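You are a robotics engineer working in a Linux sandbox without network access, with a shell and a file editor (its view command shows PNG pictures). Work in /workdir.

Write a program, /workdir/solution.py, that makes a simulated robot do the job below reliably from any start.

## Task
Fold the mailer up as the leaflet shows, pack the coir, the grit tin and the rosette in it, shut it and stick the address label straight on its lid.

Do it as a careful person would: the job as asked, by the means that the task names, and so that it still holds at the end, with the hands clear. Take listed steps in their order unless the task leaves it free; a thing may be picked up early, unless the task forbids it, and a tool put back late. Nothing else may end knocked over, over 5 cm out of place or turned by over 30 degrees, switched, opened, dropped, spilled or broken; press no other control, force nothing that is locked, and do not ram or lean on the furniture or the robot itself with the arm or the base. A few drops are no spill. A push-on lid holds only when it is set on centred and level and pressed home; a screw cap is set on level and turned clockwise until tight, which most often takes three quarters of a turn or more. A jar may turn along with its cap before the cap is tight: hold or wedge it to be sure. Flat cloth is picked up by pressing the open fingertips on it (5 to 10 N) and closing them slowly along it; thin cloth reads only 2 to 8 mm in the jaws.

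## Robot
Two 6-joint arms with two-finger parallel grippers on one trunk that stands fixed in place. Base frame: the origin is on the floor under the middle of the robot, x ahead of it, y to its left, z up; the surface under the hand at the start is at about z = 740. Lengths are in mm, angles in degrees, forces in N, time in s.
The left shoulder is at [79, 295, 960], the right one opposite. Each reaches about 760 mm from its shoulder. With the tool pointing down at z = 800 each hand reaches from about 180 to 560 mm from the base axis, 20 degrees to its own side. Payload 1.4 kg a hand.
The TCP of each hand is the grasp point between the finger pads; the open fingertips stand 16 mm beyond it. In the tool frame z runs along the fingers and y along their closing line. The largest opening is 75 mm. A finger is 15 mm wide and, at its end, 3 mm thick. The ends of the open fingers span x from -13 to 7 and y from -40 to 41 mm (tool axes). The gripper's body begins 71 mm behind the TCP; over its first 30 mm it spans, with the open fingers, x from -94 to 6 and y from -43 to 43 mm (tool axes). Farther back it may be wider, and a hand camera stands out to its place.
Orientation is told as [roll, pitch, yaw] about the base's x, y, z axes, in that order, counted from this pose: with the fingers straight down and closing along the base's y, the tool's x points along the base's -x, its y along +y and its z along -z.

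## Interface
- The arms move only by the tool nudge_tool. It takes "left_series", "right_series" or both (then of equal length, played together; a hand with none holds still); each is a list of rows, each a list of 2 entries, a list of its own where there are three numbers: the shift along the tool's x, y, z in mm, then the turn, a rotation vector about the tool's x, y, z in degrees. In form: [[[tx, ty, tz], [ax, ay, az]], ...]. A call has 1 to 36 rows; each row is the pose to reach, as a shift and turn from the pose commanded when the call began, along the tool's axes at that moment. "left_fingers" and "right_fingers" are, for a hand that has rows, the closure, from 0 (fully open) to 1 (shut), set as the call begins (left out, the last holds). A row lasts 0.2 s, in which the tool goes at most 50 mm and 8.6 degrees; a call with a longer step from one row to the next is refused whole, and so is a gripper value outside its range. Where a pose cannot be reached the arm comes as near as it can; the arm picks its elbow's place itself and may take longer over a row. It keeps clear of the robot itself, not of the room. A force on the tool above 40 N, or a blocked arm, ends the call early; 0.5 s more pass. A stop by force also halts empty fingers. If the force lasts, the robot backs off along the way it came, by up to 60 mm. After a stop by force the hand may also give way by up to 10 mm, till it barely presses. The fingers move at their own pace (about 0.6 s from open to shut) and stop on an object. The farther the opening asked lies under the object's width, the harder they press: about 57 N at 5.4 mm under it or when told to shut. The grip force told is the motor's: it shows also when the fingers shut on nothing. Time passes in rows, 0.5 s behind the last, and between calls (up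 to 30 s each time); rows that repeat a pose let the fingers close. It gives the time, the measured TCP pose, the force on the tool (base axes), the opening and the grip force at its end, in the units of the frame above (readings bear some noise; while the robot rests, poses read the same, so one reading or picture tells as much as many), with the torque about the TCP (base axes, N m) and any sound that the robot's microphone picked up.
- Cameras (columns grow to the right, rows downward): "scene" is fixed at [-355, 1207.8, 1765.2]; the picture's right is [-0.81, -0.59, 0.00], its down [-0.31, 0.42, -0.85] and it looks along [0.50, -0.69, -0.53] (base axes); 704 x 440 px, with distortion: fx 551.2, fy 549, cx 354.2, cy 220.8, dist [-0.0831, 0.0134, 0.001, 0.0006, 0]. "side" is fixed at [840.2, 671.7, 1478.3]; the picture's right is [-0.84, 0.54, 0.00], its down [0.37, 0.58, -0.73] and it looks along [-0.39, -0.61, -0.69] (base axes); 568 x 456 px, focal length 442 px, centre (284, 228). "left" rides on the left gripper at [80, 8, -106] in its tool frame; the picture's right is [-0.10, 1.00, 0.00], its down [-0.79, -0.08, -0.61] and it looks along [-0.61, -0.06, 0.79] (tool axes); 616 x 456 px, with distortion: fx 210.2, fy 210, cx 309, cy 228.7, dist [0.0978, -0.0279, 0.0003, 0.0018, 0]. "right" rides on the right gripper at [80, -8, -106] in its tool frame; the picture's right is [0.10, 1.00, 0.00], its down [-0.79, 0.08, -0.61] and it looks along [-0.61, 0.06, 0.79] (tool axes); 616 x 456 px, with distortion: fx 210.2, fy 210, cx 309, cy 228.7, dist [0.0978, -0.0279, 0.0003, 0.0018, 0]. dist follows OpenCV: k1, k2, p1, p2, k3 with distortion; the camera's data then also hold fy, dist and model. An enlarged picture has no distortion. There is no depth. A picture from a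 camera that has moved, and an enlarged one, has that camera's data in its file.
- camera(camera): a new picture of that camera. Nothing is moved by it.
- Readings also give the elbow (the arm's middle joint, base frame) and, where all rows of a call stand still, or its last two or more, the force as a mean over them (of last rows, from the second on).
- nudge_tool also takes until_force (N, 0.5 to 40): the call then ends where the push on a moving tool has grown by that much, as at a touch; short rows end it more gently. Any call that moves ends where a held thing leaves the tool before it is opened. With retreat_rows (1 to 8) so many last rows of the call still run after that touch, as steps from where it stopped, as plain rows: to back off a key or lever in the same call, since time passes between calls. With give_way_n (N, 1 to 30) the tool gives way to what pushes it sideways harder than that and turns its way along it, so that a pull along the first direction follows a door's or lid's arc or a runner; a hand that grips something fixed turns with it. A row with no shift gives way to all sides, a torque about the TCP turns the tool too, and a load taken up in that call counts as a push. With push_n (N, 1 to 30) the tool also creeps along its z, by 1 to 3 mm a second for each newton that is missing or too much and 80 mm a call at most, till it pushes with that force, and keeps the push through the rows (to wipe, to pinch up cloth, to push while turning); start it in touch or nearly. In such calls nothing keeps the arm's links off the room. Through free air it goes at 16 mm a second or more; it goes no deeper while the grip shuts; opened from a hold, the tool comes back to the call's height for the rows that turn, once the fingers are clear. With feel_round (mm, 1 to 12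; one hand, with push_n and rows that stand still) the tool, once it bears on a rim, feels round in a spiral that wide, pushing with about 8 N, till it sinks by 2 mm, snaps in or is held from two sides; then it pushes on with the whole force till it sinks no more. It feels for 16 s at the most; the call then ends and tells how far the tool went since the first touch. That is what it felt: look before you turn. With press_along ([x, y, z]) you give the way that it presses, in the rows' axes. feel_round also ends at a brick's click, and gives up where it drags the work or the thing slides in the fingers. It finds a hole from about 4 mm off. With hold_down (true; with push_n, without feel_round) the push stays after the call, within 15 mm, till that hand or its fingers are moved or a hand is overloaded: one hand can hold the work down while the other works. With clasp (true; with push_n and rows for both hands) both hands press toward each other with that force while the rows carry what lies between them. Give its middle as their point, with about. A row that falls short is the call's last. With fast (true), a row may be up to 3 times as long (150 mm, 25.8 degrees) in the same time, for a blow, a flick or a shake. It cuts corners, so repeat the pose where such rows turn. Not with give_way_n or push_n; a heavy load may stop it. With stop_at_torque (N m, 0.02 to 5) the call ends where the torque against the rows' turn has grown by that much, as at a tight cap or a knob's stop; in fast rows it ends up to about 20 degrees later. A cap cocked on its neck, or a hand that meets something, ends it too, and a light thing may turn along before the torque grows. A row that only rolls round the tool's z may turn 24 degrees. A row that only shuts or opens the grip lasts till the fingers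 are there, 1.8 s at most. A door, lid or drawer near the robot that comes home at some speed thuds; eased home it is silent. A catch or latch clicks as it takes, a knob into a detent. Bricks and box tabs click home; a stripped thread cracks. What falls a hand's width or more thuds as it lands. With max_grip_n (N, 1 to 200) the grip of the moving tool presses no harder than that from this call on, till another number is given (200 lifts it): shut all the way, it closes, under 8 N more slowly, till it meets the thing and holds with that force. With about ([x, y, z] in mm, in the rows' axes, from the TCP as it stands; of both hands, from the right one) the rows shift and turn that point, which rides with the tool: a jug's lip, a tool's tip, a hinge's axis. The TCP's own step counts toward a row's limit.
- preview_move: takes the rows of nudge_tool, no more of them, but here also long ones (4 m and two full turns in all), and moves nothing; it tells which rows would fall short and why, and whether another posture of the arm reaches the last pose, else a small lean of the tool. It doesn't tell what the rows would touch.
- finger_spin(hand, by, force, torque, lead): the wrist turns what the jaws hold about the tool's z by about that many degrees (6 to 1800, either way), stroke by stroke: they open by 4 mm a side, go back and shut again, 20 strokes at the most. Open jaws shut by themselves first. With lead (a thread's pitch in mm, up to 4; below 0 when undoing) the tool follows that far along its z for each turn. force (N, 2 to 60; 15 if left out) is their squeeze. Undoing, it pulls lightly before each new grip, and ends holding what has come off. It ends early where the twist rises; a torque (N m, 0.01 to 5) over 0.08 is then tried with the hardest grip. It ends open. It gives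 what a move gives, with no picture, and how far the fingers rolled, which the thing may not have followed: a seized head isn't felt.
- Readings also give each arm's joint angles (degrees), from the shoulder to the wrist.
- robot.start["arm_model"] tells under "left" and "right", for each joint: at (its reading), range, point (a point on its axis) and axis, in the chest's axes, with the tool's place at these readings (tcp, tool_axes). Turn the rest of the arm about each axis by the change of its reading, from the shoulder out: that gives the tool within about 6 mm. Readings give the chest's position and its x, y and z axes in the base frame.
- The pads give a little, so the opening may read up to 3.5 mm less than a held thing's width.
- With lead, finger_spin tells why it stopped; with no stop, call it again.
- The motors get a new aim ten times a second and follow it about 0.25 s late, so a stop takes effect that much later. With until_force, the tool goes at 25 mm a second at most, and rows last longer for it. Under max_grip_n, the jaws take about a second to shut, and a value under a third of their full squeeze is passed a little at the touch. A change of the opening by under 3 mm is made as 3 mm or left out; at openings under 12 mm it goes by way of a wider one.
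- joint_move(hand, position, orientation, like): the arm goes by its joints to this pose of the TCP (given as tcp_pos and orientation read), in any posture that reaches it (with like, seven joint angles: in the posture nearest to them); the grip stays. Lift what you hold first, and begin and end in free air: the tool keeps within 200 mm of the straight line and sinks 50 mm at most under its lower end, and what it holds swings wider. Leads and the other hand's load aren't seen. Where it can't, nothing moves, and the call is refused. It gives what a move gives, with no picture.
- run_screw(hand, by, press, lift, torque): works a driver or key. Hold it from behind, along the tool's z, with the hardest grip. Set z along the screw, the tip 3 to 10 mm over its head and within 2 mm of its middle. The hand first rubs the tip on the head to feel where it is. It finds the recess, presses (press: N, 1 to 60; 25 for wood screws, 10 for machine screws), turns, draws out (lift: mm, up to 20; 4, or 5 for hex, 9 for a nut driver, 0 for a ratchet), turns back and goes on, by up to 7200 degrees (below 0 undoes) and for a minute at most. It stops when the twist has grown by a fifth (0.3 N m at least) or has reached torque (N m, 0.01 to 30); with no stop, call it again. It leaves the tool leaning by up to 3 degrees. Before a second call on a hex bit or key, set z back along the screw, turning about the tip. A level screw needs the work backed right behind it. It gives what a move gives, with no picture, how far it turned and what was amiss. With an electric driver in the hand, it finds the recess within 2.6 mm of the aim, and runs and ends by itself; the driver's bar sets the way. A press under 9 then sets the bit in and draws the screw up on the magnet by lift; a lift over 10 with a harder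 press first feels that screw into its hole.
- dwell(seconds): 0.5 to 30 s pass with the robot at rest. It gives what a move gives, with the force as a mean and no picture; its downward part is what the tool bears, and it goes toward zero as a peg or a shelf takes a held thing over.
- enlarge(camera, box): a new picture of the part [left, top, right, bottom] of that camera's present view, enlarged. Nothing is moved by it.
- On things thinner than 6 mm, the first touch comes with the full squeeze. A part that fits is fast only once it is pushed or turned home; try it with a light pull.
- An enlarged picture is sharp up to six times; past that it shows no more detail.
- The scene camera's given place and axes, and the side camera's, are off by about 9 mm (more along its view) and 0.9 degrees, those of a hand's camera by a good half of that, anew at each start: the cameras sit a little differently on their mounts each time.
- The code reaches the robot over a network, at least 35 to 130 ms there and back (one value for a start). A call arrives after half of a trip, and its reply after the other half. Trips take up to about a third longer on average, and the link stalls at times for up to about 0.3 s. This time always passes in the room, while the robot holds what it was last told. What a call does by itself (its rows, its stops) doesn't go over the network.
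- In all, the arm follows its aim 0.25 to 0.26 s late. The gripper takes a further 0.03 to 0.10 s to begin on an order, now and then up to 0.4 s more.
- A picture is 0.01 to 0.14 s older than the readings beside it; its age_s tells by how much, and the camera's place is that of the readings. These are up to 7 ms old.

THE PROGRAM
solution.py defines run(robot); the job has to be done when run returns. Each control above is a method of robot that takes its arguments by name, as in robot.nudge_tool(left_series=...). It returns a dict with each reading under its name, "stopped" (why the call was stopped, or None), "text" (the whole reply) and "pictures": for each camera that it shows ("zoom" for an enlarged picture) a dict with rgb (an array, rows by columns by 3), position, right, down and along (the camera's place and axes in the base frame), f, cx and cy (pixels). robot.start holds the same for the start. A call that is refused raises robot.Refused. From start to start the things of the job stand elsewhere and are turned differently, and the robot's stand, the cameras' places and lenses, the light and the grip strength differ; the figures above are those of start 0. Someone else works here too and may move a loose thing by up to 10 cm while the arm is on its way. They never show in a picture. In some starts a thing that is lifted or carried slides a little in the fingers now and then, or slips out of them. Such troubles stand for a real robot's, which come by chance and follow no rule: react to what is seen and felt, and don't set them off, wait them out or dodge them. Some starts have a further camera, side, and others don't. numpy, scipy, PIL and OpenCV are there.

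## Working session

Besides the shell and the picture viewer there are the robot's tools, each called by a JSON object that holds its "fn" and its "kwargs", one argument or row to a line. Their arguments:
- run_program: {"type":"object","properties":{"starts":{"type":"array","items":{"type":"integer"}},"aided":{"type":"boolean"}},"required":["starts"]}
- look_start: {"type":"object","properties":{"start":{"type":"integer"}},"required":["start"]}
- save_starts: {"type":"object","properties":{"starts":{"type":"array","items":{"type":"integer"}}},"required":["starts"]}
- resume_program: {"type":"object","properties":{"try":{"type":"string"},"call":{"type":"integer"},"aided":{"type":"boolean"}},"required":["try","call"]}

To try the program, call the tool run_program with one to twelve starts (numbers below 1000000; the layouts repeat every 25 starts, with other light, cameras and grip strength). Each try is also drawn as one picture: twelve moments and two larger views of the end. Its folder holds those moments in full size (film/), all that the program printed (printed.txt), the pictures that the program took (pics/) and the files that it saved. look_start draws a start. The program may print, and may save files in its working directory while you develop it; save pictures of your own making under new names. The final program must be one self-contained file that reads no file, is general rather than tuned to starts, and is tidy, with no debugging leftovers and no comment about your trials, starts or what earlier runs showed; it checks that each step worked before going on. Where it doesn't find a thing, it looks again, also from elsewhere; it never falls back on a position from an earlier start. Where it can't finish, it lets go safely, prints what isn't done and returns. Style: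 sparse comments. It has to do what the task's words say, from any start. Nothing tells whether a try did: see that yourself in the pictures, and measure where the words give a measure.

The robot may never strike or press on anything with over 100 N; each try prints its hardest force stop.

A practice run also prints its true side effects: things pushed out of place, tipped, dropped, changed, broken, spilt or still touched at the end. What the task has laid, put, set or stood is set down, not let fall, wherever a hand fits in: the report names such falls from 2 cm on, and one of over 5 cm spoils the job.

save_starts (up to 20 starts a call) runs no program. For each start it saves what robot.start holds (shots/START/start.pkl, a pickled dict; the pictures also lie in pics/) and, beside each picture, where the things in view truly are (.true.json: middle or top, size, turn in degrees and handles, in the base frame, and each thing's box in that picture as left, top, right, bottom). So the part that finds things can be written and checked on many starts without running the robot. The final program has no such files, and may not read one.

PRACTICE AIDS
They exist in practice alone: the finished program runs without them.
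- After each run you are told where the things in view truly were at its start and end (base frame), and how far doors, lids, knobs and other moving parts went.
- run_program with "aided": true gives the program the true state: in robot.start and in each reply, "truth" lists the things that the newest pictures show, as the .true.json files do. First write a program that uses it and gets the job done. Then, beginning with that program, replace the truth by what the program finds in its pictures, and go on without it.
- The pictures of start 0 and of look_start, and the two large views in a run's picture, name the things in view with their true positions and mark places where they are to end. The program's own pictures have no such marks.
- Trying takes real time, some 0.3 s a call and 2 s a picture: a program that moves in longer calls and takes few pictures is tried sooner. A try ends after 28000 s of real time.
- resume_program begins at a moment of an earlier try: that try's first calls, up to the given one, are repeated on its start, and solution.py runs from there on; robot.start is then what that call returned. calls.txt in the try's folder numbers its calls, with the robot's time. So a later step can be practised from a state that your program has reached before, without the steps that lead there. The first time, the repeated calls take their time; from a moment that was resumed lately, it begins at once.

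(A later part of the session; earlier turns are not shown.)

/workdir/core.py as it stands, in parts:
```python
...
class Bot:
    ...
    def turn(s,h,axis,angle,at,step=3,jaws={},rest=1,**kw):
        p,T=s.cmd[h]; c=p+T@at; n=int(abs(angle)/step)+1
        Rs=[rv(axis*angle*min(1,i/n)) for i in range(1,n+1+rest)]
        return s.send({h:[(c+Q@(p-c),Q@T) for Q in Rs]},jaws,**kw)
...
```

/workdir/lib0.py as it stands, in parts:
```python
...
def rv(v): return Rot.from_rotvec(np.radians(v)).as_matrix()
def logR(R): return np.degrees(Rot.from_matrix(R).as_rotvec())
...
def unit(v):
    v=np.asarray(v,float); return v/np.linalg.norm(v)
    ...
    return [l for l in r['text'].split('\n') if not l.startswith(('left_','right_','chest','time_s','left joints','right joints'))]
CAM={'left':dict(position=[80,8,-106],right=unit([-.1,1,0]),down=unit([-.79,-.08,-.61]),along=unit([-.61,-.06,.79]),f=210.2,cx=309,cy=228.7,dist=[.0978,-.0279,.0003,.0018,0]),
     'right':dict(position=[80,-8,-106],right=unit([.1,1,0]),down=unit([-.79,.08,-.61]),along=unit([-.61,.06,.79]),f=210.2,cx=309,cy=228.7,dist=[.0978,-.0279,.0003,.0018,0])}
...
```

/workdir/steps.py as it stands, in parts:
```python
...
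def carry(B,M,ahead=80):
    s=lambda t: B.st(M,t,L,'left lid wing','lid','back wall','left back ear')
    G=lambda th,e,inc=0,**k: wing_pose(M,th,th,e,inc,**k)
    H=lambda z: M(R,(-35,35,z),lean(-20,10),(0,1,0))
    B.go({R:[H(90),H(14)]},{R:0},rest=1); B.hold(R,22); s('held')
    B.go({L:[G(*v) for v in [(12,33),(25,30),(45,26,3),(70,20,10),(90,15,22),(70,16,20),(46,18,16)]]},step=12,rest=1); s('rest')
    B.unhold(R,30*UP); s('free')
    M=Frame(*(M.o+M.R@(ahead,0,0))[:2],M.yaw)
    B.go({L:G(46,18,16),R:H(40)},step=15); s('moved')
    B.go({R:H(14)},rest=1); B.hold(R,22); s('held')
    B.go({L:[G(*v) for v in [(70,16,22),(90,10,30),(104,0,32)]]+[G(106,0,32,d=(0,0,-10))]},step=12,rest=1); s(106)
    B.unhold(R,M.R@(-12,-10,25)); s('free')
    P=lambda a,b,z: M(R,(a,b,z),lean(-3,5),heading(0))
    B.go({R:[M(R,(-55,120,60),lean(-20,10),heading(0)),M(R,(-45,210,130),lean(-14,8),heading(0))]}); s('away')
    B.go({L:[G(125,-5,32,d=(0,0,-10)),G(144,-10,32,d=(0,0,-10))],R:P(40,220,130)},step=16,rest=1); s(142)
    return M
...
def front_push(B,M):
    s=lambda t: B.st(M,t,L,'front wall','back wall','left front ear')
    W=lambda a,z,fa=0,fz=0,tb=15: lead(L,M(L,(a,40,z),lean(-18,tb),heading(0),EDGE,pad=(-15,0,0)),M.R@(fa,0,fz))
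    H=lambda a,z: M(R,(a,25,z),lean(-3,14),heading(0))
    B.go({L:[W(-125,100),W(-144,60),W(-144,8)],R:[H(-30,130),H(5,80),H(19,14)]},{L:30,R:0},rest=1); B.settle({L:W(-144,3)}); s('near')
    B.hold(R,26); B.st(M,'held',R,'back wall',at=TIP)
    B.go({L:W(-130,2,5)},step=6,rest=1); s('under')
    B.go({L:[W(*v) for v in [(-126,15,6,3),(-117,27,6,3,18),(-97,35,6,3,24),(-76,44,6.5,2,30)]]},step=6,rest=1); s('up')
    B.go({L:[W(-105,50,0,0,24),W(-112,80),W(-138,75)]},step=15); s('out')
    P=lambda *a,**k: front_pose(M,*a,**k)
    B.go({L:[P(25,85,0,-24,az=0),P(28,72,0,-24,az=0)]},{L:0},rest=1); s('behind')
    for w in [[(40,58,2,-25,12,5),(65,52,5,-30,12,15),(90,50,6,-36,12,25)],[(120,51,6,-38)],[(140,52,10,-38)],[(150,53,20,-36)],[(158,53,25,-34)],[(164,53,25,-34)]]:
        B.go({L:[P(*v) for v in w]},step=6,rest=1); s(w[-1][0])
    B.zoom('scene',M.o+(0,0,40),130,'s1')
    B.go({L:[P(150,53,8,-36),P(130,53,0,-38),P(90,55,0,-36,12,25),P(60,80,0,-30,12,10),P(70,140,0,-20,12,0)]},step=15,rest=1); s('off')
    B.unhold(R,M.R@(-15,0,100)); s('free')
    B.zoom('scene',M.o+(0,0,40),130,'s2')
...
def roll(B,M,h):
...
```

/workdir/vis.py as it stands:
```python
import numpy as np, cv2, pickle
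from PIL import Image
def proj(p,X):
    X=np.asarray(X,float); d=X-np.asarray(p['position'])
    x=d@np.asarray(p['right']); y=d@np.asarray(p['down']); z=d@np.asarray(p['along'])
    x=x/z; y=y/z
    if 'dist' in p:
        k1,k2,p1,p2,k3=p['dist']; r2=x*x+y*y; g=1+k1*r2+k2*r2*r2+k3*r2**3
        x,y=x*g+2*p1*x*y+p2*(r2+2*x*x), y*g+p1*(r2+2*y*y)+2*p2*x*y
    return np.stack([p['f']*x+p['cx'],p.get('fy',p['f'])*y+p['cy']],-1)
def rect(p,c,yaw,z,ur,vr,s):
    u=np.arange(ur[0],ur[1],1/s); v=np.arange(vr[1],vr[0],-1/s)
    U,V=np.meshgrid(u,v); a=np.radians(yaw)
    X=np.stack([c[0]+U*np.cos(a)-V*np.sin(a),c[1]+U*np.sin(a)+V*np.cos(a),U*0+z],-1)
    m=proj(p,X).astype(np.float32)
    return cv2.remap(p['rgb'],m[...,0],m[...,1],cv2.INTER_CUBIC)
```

View /workdir/v/a.png

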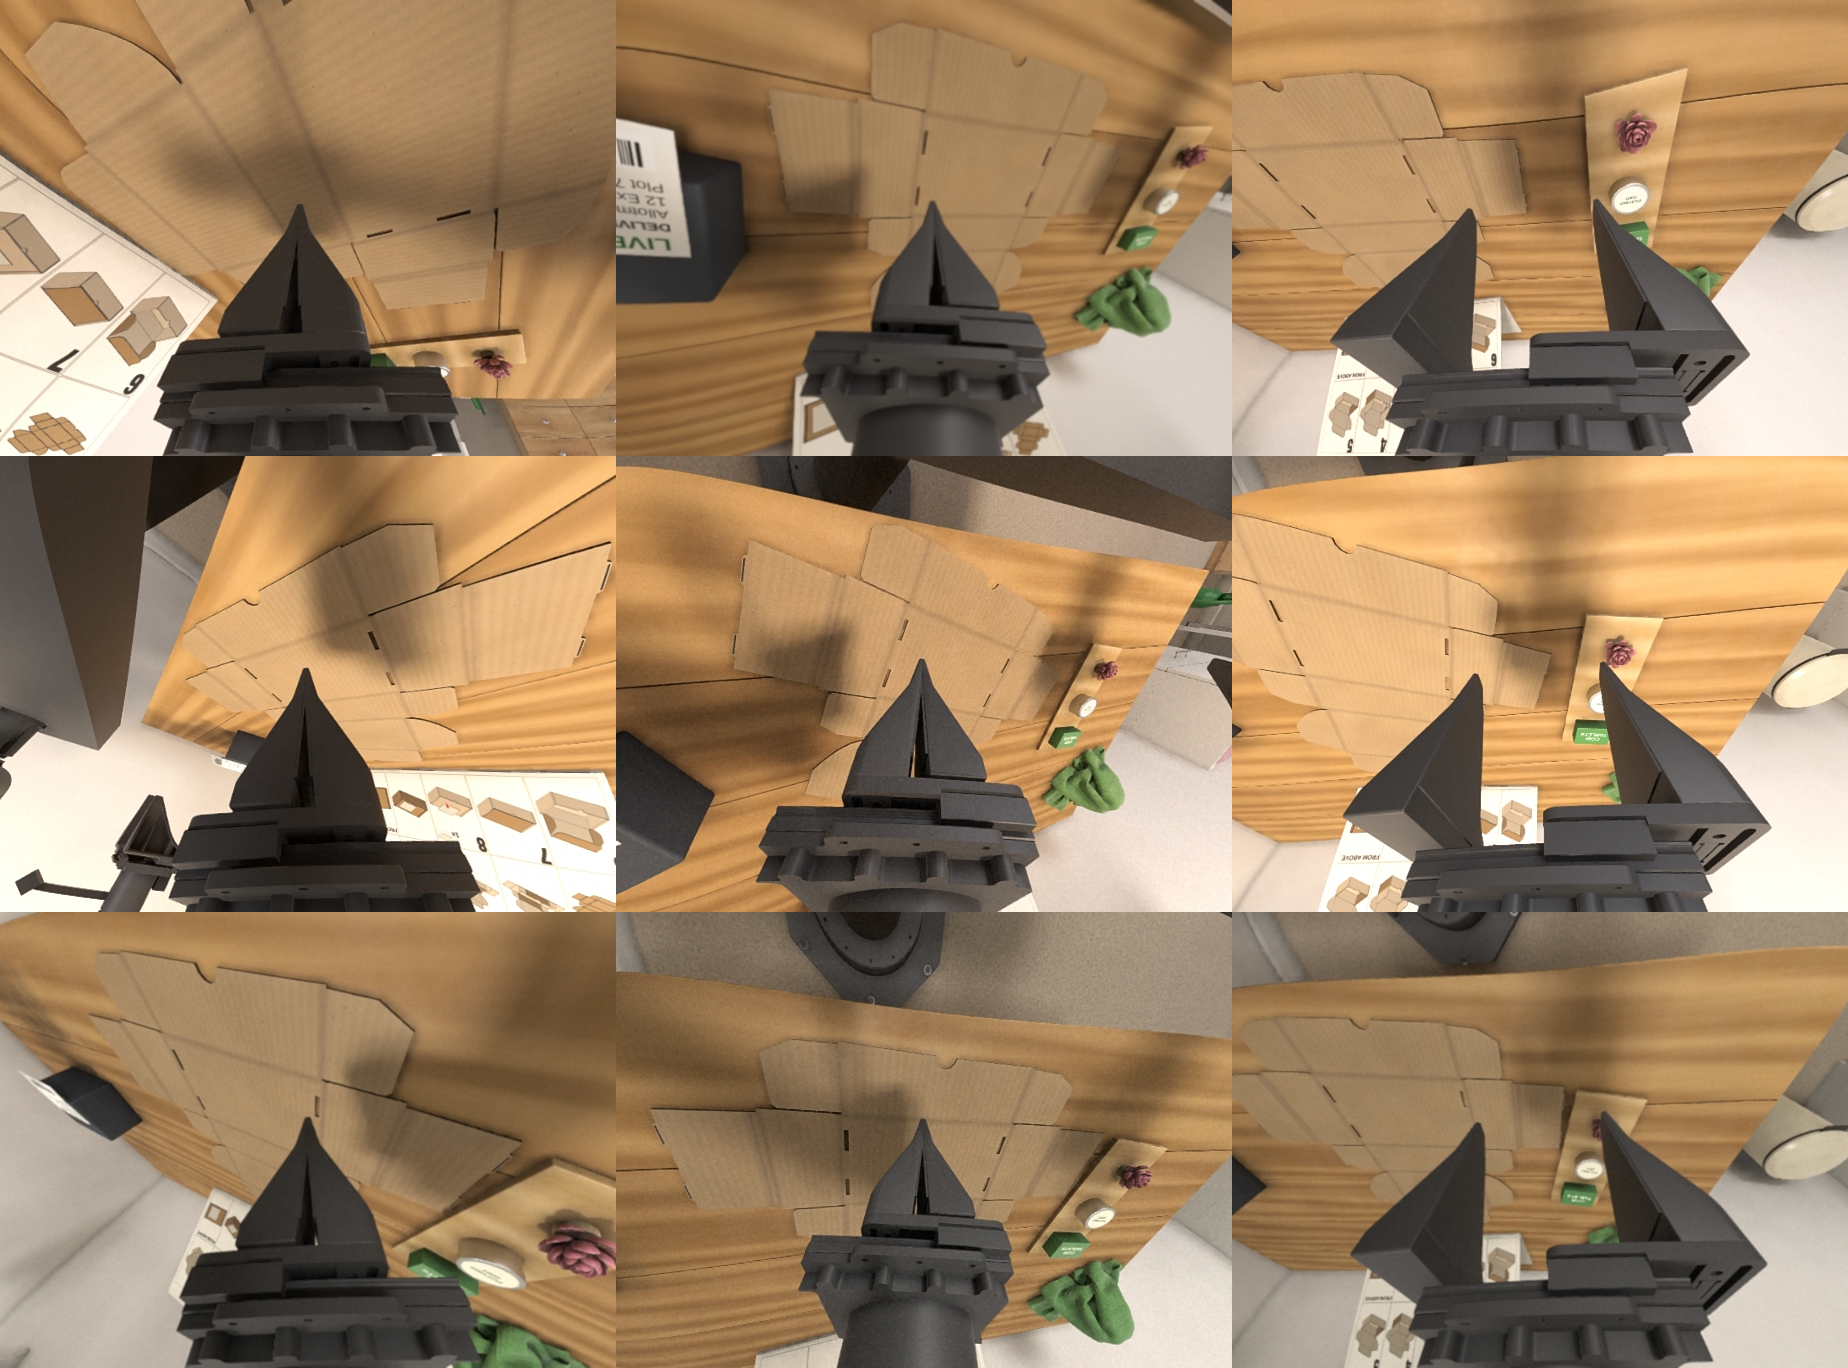

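View /workdir/v/blank_top.png

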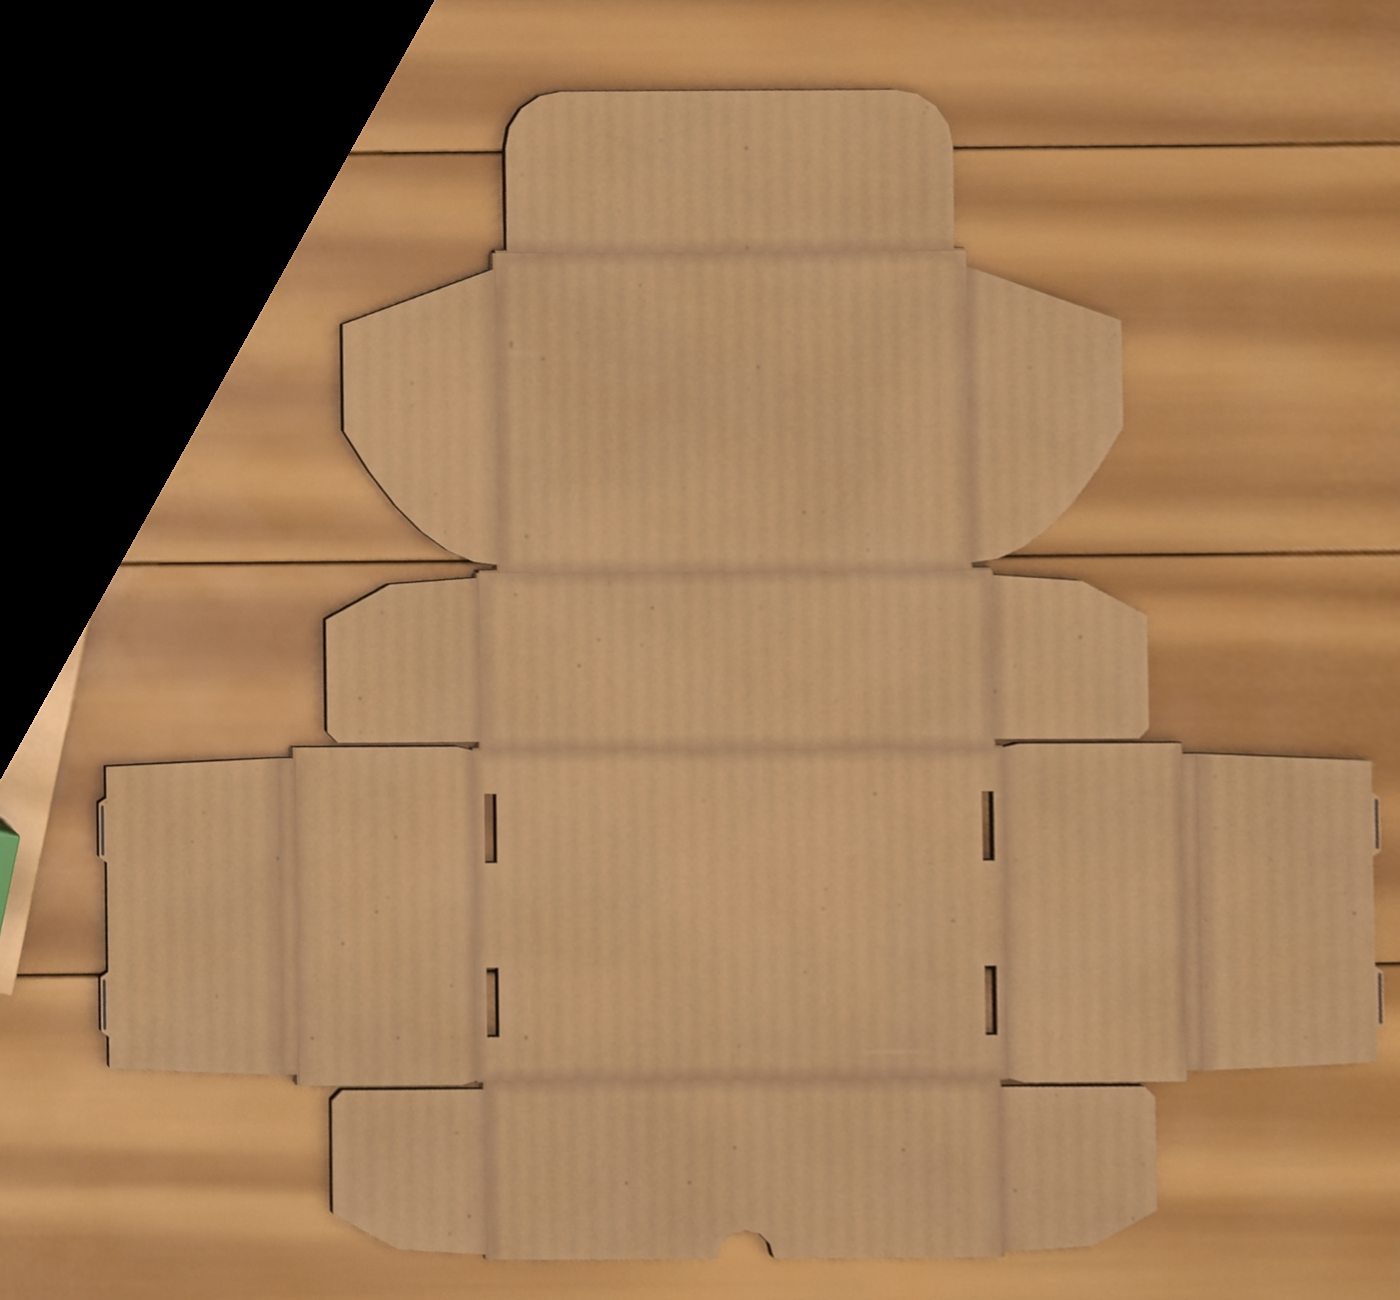

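```bash
cd /workdir; cat > see.py <<'E'
import numpy as np, cv2
from scipy.spatial.transform import Rotation as Rot
from lib0 import rv,logR,unit,sd,cd
UP=np.array([0,0,1.])
def vec(*v): return np.array(v,float)
class Cam:
    def __init__(s,p):
        s.rgb=p['rgb']; s.o=vec(*p['position'])
        s.R=Rot.from_matrix(np.stack([p['right'],p['down'],p['along']],1)).as_matrix()
        s.f=vec(p['f'],p.get('fy',p['f'])); s.c=vec(p['cx'],p['cy']); s.dist=vec(*p.get('dist',[0]*5))
        I=np.log(s.rgb.astype(np.float32)+12); s.tone=I.mean(2); s.warm=I[...,0]-I[...,2]
        grey=(cv2.blur(s.warm,(3,3))<.2)&(s.tone<4.8)
        s.arm=cv2.dilate(cv2.morphologyEx(grey.astype(np.uint8),cv2.MORPH_OPEN,np.ones((7,7))),np.ones((9,9)))
        s.img=np.dstack([s.tone,1.6*cv2.GaussianBlur(s.warm,(0,0),.7),s.arm.astype(np.float32)])
    def px(s,X):
        d=(X-s.o)@s.R; z=np.maximum(d[...,2],1); x,y=np.clip(d[...,0]/z,-1.9,1.9),np.clip(d[...,1]/z,-1.9,1.9)
        k1,k2,p1,p2,k3=s.dist; r=np.minimum(x*x+y*y,3.2); g=1+k1*r+k2*r*r+k3*r**3
        return np.stack([x*g+2*p1*x*y+p2*(r+2*x*x),y*g+p1*(r+2*y*y)+2*p2*x*y],-1)*s.f+s.c
    def ray(s,uv):
        K=np.array([[s.f[0],0,s.c[0]],[0,s.f[1],s.c[1]],[0,0,1]])
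        n=cv2.undistortPointsIter(np.array(uv,float).reshape(-1,1,2),K,s.dist,None,None,(3,40,1e-8))[:,0]
        return (np.c_[n,np.ones(len(n))]@s.R.T).reshape(*np.shape(uv)[:-1],3)
    def on(s,uv,z): r=s.ray(uv); return s.o+r*(z-s.o[2])/r[...,2:]
    def at(s,uv,img=None):
        m=uv.reshape(len(uv),-1,2).astype(np.float32); img=s.img if img is None else img
        v=cv2.remap(img,m[...,0],m[...,1],cv2.INTER_LINEAR,borderValue=(0,0,1) if img is s.img else 0)
        return v.reshape(*uv.shape[:-1],*img.shape[2:])
def mirrored(P): return P+[(a,-b) for a,b in P[::-1]]
# name: parent, a point of the hinge, its axis, the flat outline
PARTS={'base':(None,(0,0),(0,1,0),mirrored([(-64,103),(64,103)])),
 'front':('base',(-64,0),(0,1,0),mirrored([(-133.5,100),(-64,100)])),
 'back':('base',(64,0),(0,-1,0),mirrored([(64,100),(133,100)])),
 'lid':('back',(133,0),(0,-1,0),mirrored([(133,93),(258,93)])),
 'tuck':('lid',(258,0),(0,-1,0),mirrored([(258,87),(298,87),(309,84),(317,76),(320,65)]))}
for g,k in ((1,'left'),(-1,'right')):
    for n,(parent,b,P) in {
        'front ear':('front',100,[(-67,100),(-67,157),(-71,161),(-116,161),(-128.5,136),(-131,100)]),
        'back ear':('back',100,[(67,100),(67,157),(71,161),(116,161),(128.5,136),(131,100)]),
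        'wing':('lid',93,[(135,93),(136,100),(144,117),(161,137),(188,154),(230,154),(251,93)]),
        'outer':('base',103,[(-66,103),(-66,173),(66,173),(66,103)]),
        'top':(k+' outer',172,[(-63,172),(-63,179),(63,179),(63,172)]),
        'inner':(k+' top',179,[(-62,179),(-58.5,246),(58.5,246),(62,179)])}.items():
        PARTS[k+' '+n]=(parent,(0,g*b),(g,0,0),[(a,g*v) for a,v in P])
NAMES=list(PARTS)
def chain(n): return [n]+chain(PARTS[n][0]) if n else []
MOVES=np.array([[m in chain(n) for m in NAMES] for n in NAMES])
CUT,CREASE,SLOT=0,1,2
def edgelets():
    E=[]
    def add(i,u,v,kind,out):
        n=max(1,round(np.linalg.norm(v-u)/13))
        E.extend(np.r_[i,kind,u+(v-u)*(j+.5)/n,0,(v-u)/n,0,out,0] for j in range(n))
    def along(n,u,v): return all(abs(np.cross(np.r_[w-PARTS[n][1],0],PARTS[n][2])[2])<1.5 for w in (u,v))
    for i,n in enumerate(NAMES):
        P=np.array(PARTS[n][3],float)
        for u,v in zip(P,np.roll(P,-1,0)):
            out=unit([u[1]-v[1],v[0]-u[0]]); out*=np.sign(out@(u-P.mean(0)))
            if i and along(n,u,v): add(i,u,v,CREASE,out)
            elif np.linalg.norm(u-v)>7.5 and not any(PARTS[m][0]==n and along(m,u,v) for m in NAMES): add(i,u,v,CUT,out)
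    for a in (-34,34):
        for b in (-96.7,96.7):
            add(0,vec(a-12,b),vec(a+12,b),SLOT,vec(0,1))
            for e in (-1,1): add(0,vec(a+13.2*e,b-1.2),vec(a+13.2*e,b+1.2),CUT,vec(-e,0))
    E=np.array(E)
    return E[:,0].astype(int),E[:,1].astype(int),E[:,2:5],E[:,5:8],E[:,8:]
PANEL,KIND,MID,SPAN,OUT=edgelets()
def sides(P):
    P=np.array(P,float); N=(np.roll(P,-1,0)-P)[:,::-1]*(1,-1); N/=np.linalg.norm(N,axis=1)[:,None]
    N*=np.sign(((P-P.mean(0))*N).sum(1))[:,None]
    return N,(N*P).sum(1)
SIDES=[sides(PARTS[n][3]) for n in NAMES]
class Mailer:
    def __init__(s,o,R,A={}): s.o=vec(*o); s.R=np.array(R); s.A={n:A.get(n,0.) for n in NAMES}
    def copy(s): return Mailer(s.o,s.R,s.A)
    def panels(s):
        P={}
        for n,(parent,p,axis,_) in PARTS.items():
            Rp,tp=P[parent] if parent else (s.R,s.o+1.5*s.R[:,2]); Q=rv(vec(*axis)*s.A[n]); p=vec(*p,0)
            P[n]=Rp@Q,tp+Rp@(p-Q@p)
        return np.array([v[0] for v in P.values()]),np.array([v[1] for v in P.values()])
    def edges(s,eye):
        "middles and spans of the edge pieces, on the faces that are turned to the eye"
        Q,t=s.panels(); Qe=Q[PANEL]; turn=lambda V:np.einsum('nij,nj->ni',Qe,V)
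        X=turn(MID)+t[PANEL]; N=Qe[:,:,2]
        return X+1.5*N*np.sign(((eye-X)*N).sum(1))[:,None],turn(SPAN)
    def hidden(s,eye,X,slack=5):
        out=np.zeros(len(X),bool); far=np.linalg.norm(X-eye,axis=1)
        for Q,t,(N,c) in zip(*s.panels(),SIDES):
            e=(eye-t)@Q; x=(X-t)@Q; k=e[2]/(e[2]-x[:,2]+1e-9); hit=e[:2]+(x[:,:2]-e[:2])*k[:,None]
            out|=(k>0)&((1-k)*far>slack)&(abs(x[:,2])>1.6)&((hit@N.T-c).max(1)<1.5)
        return out
def smooth(P,sigma,order=0):
    from scipy.ndimage import gaussian_filter1d
    return gaussian_filter1d(P,sigma,1,order=order,mode='nearest')
def profiles(cam,box,reach):
    "for each visible edge piece, how much the picture looks like it at each distance across it"
    X,T=box.edges(cam.o); U=cam.px(X[:,None]+T[:,None]*np.linspace(-.4,.4,7)[:,None]); u=U[:,3]; t=U[:,6]-U[:,0]
    size=np.linalg.norm(t,axis=1); n=t[:,::-1]*(1,-1)/(size[:,None]+1e-9); H,W=cam.tone.shape
    ok=~box.hidden(cam.o,X)&(abs(u-(W/2,H/2))<(W/2-4,H/2-4)).all(1)&((X-cam.o)@cam.R[:,2]>30)&(size>.5)
    i=np.flatnonzero(ok); d=np.arange(-reach,reach+.1,.5)
    if not len(i): return i,u[i],n[i],d,np.zeros((0,len(d)))
    P=cam.at(U[i,None]+n[i,None,None]*d[:,None,None]).mean(2)
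    step=2*np.linalg.norm(smooth(P[...,:2],1.6,1),axis=2)
    scale=np.linalg.norm(cam.px(X[i]+box.panels()[0][PANEL[i]].transpose(0,2,1)[:,0]*OUT[i,:1]+box.panels()[0][PANEL[i]].transpose(0,2,1)[:,1]*OUT[i,1:2])-u[i],axis=1)
    widths=np.array([2.5,4,6,9]); pick=abs(np.log(widths/(4.5*scale[:,None]+1e-3))).argmin(1)
    valley=np.stack([w*w*smooth(P[...,0],w,2) for w in widths])[pick,np.arange(len(i))]
    flat=(KIND[i]==SLOT)|(KIND[i]==CREASE)&(abs(np.array(list(box.A.values())))[PANEL[i]]<15)
    g=np.where(flat[:,None],np.maximum(valley,0)/np.where(KIND[i]==SLOT,.12,.02)[:,None],step/.05)
    peak=(g>=np.roll(g,1,1))&(g>np.roll(g,-1,1))&(smooth(P[...,2],2)<.02)
    return i,u[i],n[i],d,peak*g*g/(1+g*g)*np.minimum(1,.3+size[i]/8)[:,None]
def twists(box,X,i):
    "motion of points of the panels for a unit of each of the mailer's parameters"
    Q,t=box.panels(); J=np.zeros((len(X),3,5+len(NAMES))); J[:,:,:3]=np.eye(3)
    for k in range(3): J[:,:,3+k]=np.cross(np.eye(3)[k],X-box.o)*np.pi/180
    for k,n in enumerate(NAMES[1:],1):
        J[:,:,5+k]=np.cross(Q[k]@PARTS[n][2],X-t[k]-Q[k]@(*PARTS[n][1],0))*np.pi/180*MOVES[PANEL[i],k][:,None]
    return J
def grad(cam,X,n): return np.stack([((cam.px(X+e*.1)-cam.px(X))*n).sum(1)*10 for e in np.eye(3)],1)
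def fit(cam,box,B,sigmas=(6,4,2.5,1.5,1,.8)):
    """Moves the mailer onto the picture's edges. The columns of B are the changes of
    (x, y, z, turn about x, y, z, hinge angles) that one standard deviation allows."""
    z=np.zeros(B.shape[1]); now=box
    for sigma in sigmas:
        i,u,n,d,g=profiles(cam,now,int(2.5*sigma+8))
        if len(i)<8: return box,0.,0
        X=now.edges(cam.o)[0][i]; J=np.einsum('ni,nij->nj',grad(cam,X,n),twists(now,X,i))@B; z0=z
        for _ in range(6):
            w=g*np.exp(-.5*((d-(J@(z-z0))[:,None])/sigma)**2); total=w.sum(1)
            aim=(w@d)/(total+1e-9)+J@z0; k=total/(total+.3)/max(sigma,1.5)**2
            z=np.linalg.solve(J.T*k@J+np.eye(len(z)),J.T*k@aim)
        now=moved(box,B@z)
    good=(g*np.exp(-.5*((d-(J@(z-z0))[:,None])/sigma)**2)).max(1)
    now.info=J.T*k@J; now.good=(i,good); now.z=z; now.res=aim-J@z; now.u=u
    return now,good.sum()-z@z/4,(cam.at(u[:,None])[:,0,2]<.1).sum()
def moved(box,v): return Mailer(box.o+v[:3],rv(v[3:6])@box.R,{n:box.A[n]+a for n,a in zip(NAMES,np.r_[0,v[6:]])})
def about(box,point,shift,turn):
    "parameter changes for shifts and for turns about a point"
    B=np.zeros((5+len(NAMES),6)); B[:3,:3]=np.eye(3)*shift; B[3:6,3:]=np.eye(3)*turn
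    B[:3,3:]=np.cross(np.eye(3),box.o-point).T*np.radians(turn)
    return B
def draw(cam,box,scale=1):
    im=cv2.resize(cam.rgb,None,fx=scale,fy=scale,interpolation=cv2.INTER_CUBIC); X,T=box.edges(cam.o); ok=~box.hidden(cam.o,X)&((X-cam.o)@cam.R[:,2]>30)
    good=dict(zip(*box.good)) if hasattr(box,'good') else {}
    for j in np.flatnonzero(ok):
        a,b=(cam.px(X[j]+np.outer([-.25,.25],T[j]))+.5)*scale-.5
        cv2.line(im,tuple((a*16).astype(int)),tuple((b*16).astype(int)),(0,255,0) if good.get(j,0)>.3 else (255,0,255),1,cv2.LINE_AA,4)
    return im
E
cat > t1.py <<'E'
import pickle, time, sys
from see import *
from PIL import Image
np.set_printoptions(precision=1,suppress=True,linewidth=170)
s=int(sys.argv[1]); D=pickle.load(open(f'runs/102_start{s}/data.pkl','rb')); m=D['truth']['mailer']
box=Mailer((*m['centre'][:2],740),rv([0,0,m['yaw']+90])); ims=[]; out=[]
for k,d in enumerate(D['data']):
    t=time.time(); cam=Cam(d['pic']); B=about(box,cam.o,8,3)
    res=[fit(cam,moved(box,B[:,3:5]@v),B,(8,5,3)) for v in [(0,0),(1,0),(-1,0),(0,1),(0,-1)]]
    b=max(res,key=lambda r:r[1])[0]; b,sc,n=fit(cam,b,B,(3,2,1.3,.9,.8))
    Q=box.R@b.R.T; o=box.o+Q@(cam.o-b.o); out.append((o,Q@cam.R,sc/n,b.info))
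    if k%3==0: print(k,d['h'],'%.2f %d'%(sc/n,n),o-cam.o,logR(Q),'%.1fs'%(time.time()-t))
    ims.append(draw(cam,b))
pickle.dump(out,open(f'v/cams{s}.pkl','wb'))
Image.fromarray(np.vstack([np.hstack([ims[j] for j in r]) for r in ((0,3,6),(9,30,33))])).save('v/a.png')
E
python3 t1.py 15
```

```text
0 left 0.44 259 [ 4.5 -8.5 -7.4] [-1.7 -1.3  0.1] 0.3s
3 left 0.50 210 [  3.3  -0.2 -14.4] [-1.1 -2.3  0.4] 0.3s
6 left 0.48 209 [ 6.7  2.6 -8.7] [-1.3 -2.3  0.4] 0.3s
9 left 0.45 210 [  2.7  -1.1 -11.4] [-1.  -1.9  0.4] 0.3s
12 left 0.43 157 [ 5.6 -8.8 -2.7] [-2.1 -0.7 -0.4] 0.2s
15 left 0.51 268 [ 7.6  3.9 -8. ] [-1.9 -1.6  0.2] 0.3s
18 left 0.51 276 [ 3.8  4.3 -7.7] [-1.3 -1.8 -0. ] 0.4s
21 left 0.48 232 [ 6.5 -3.  -9.2] [-1.6 -1.7  0.5] 0.3s
24 left 0.49 255 [  5.3   2.9 -11. ] [-1.2 -2.3  0.4] 0.3s
27 right 0.40 262 [ 15.9 -10.    0.7] [0.8 1.2 2.4] 0.3s
30 right 0.41 267 [  8.6 -13.7   2.7] [0.3 1.3 2.9] 0.3s
33 right 0.39 287 [19.  -4.9  5.1] [-2.5  1.9  3.2] 0.3s
36 right 0.41 210 [  8.7 -14.9  -2.4] [-1.1  0.7  2.7] 0.3s
39 right 0.39 212 [ -1.5 -11.5  -9.4] [-2.4  1.1  3.1] 0.3s
42 right 0.43 217 [ 12.2 -13.5  -2. ] [-0.1  0.7  2.3] 0.3s
45 right 0.38 237 [  8.7 -12.7   0.1] [1.  0.7 2.5] 0.3s
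48 right 0.43 272 [  7.8 -17.7   1.1] [-1.5  2.1  3.3] 0.3s
51 right 0.42 233 [  8.6 -15.5   0.4] [-0.3  1.3  3.1] 0.3s
```

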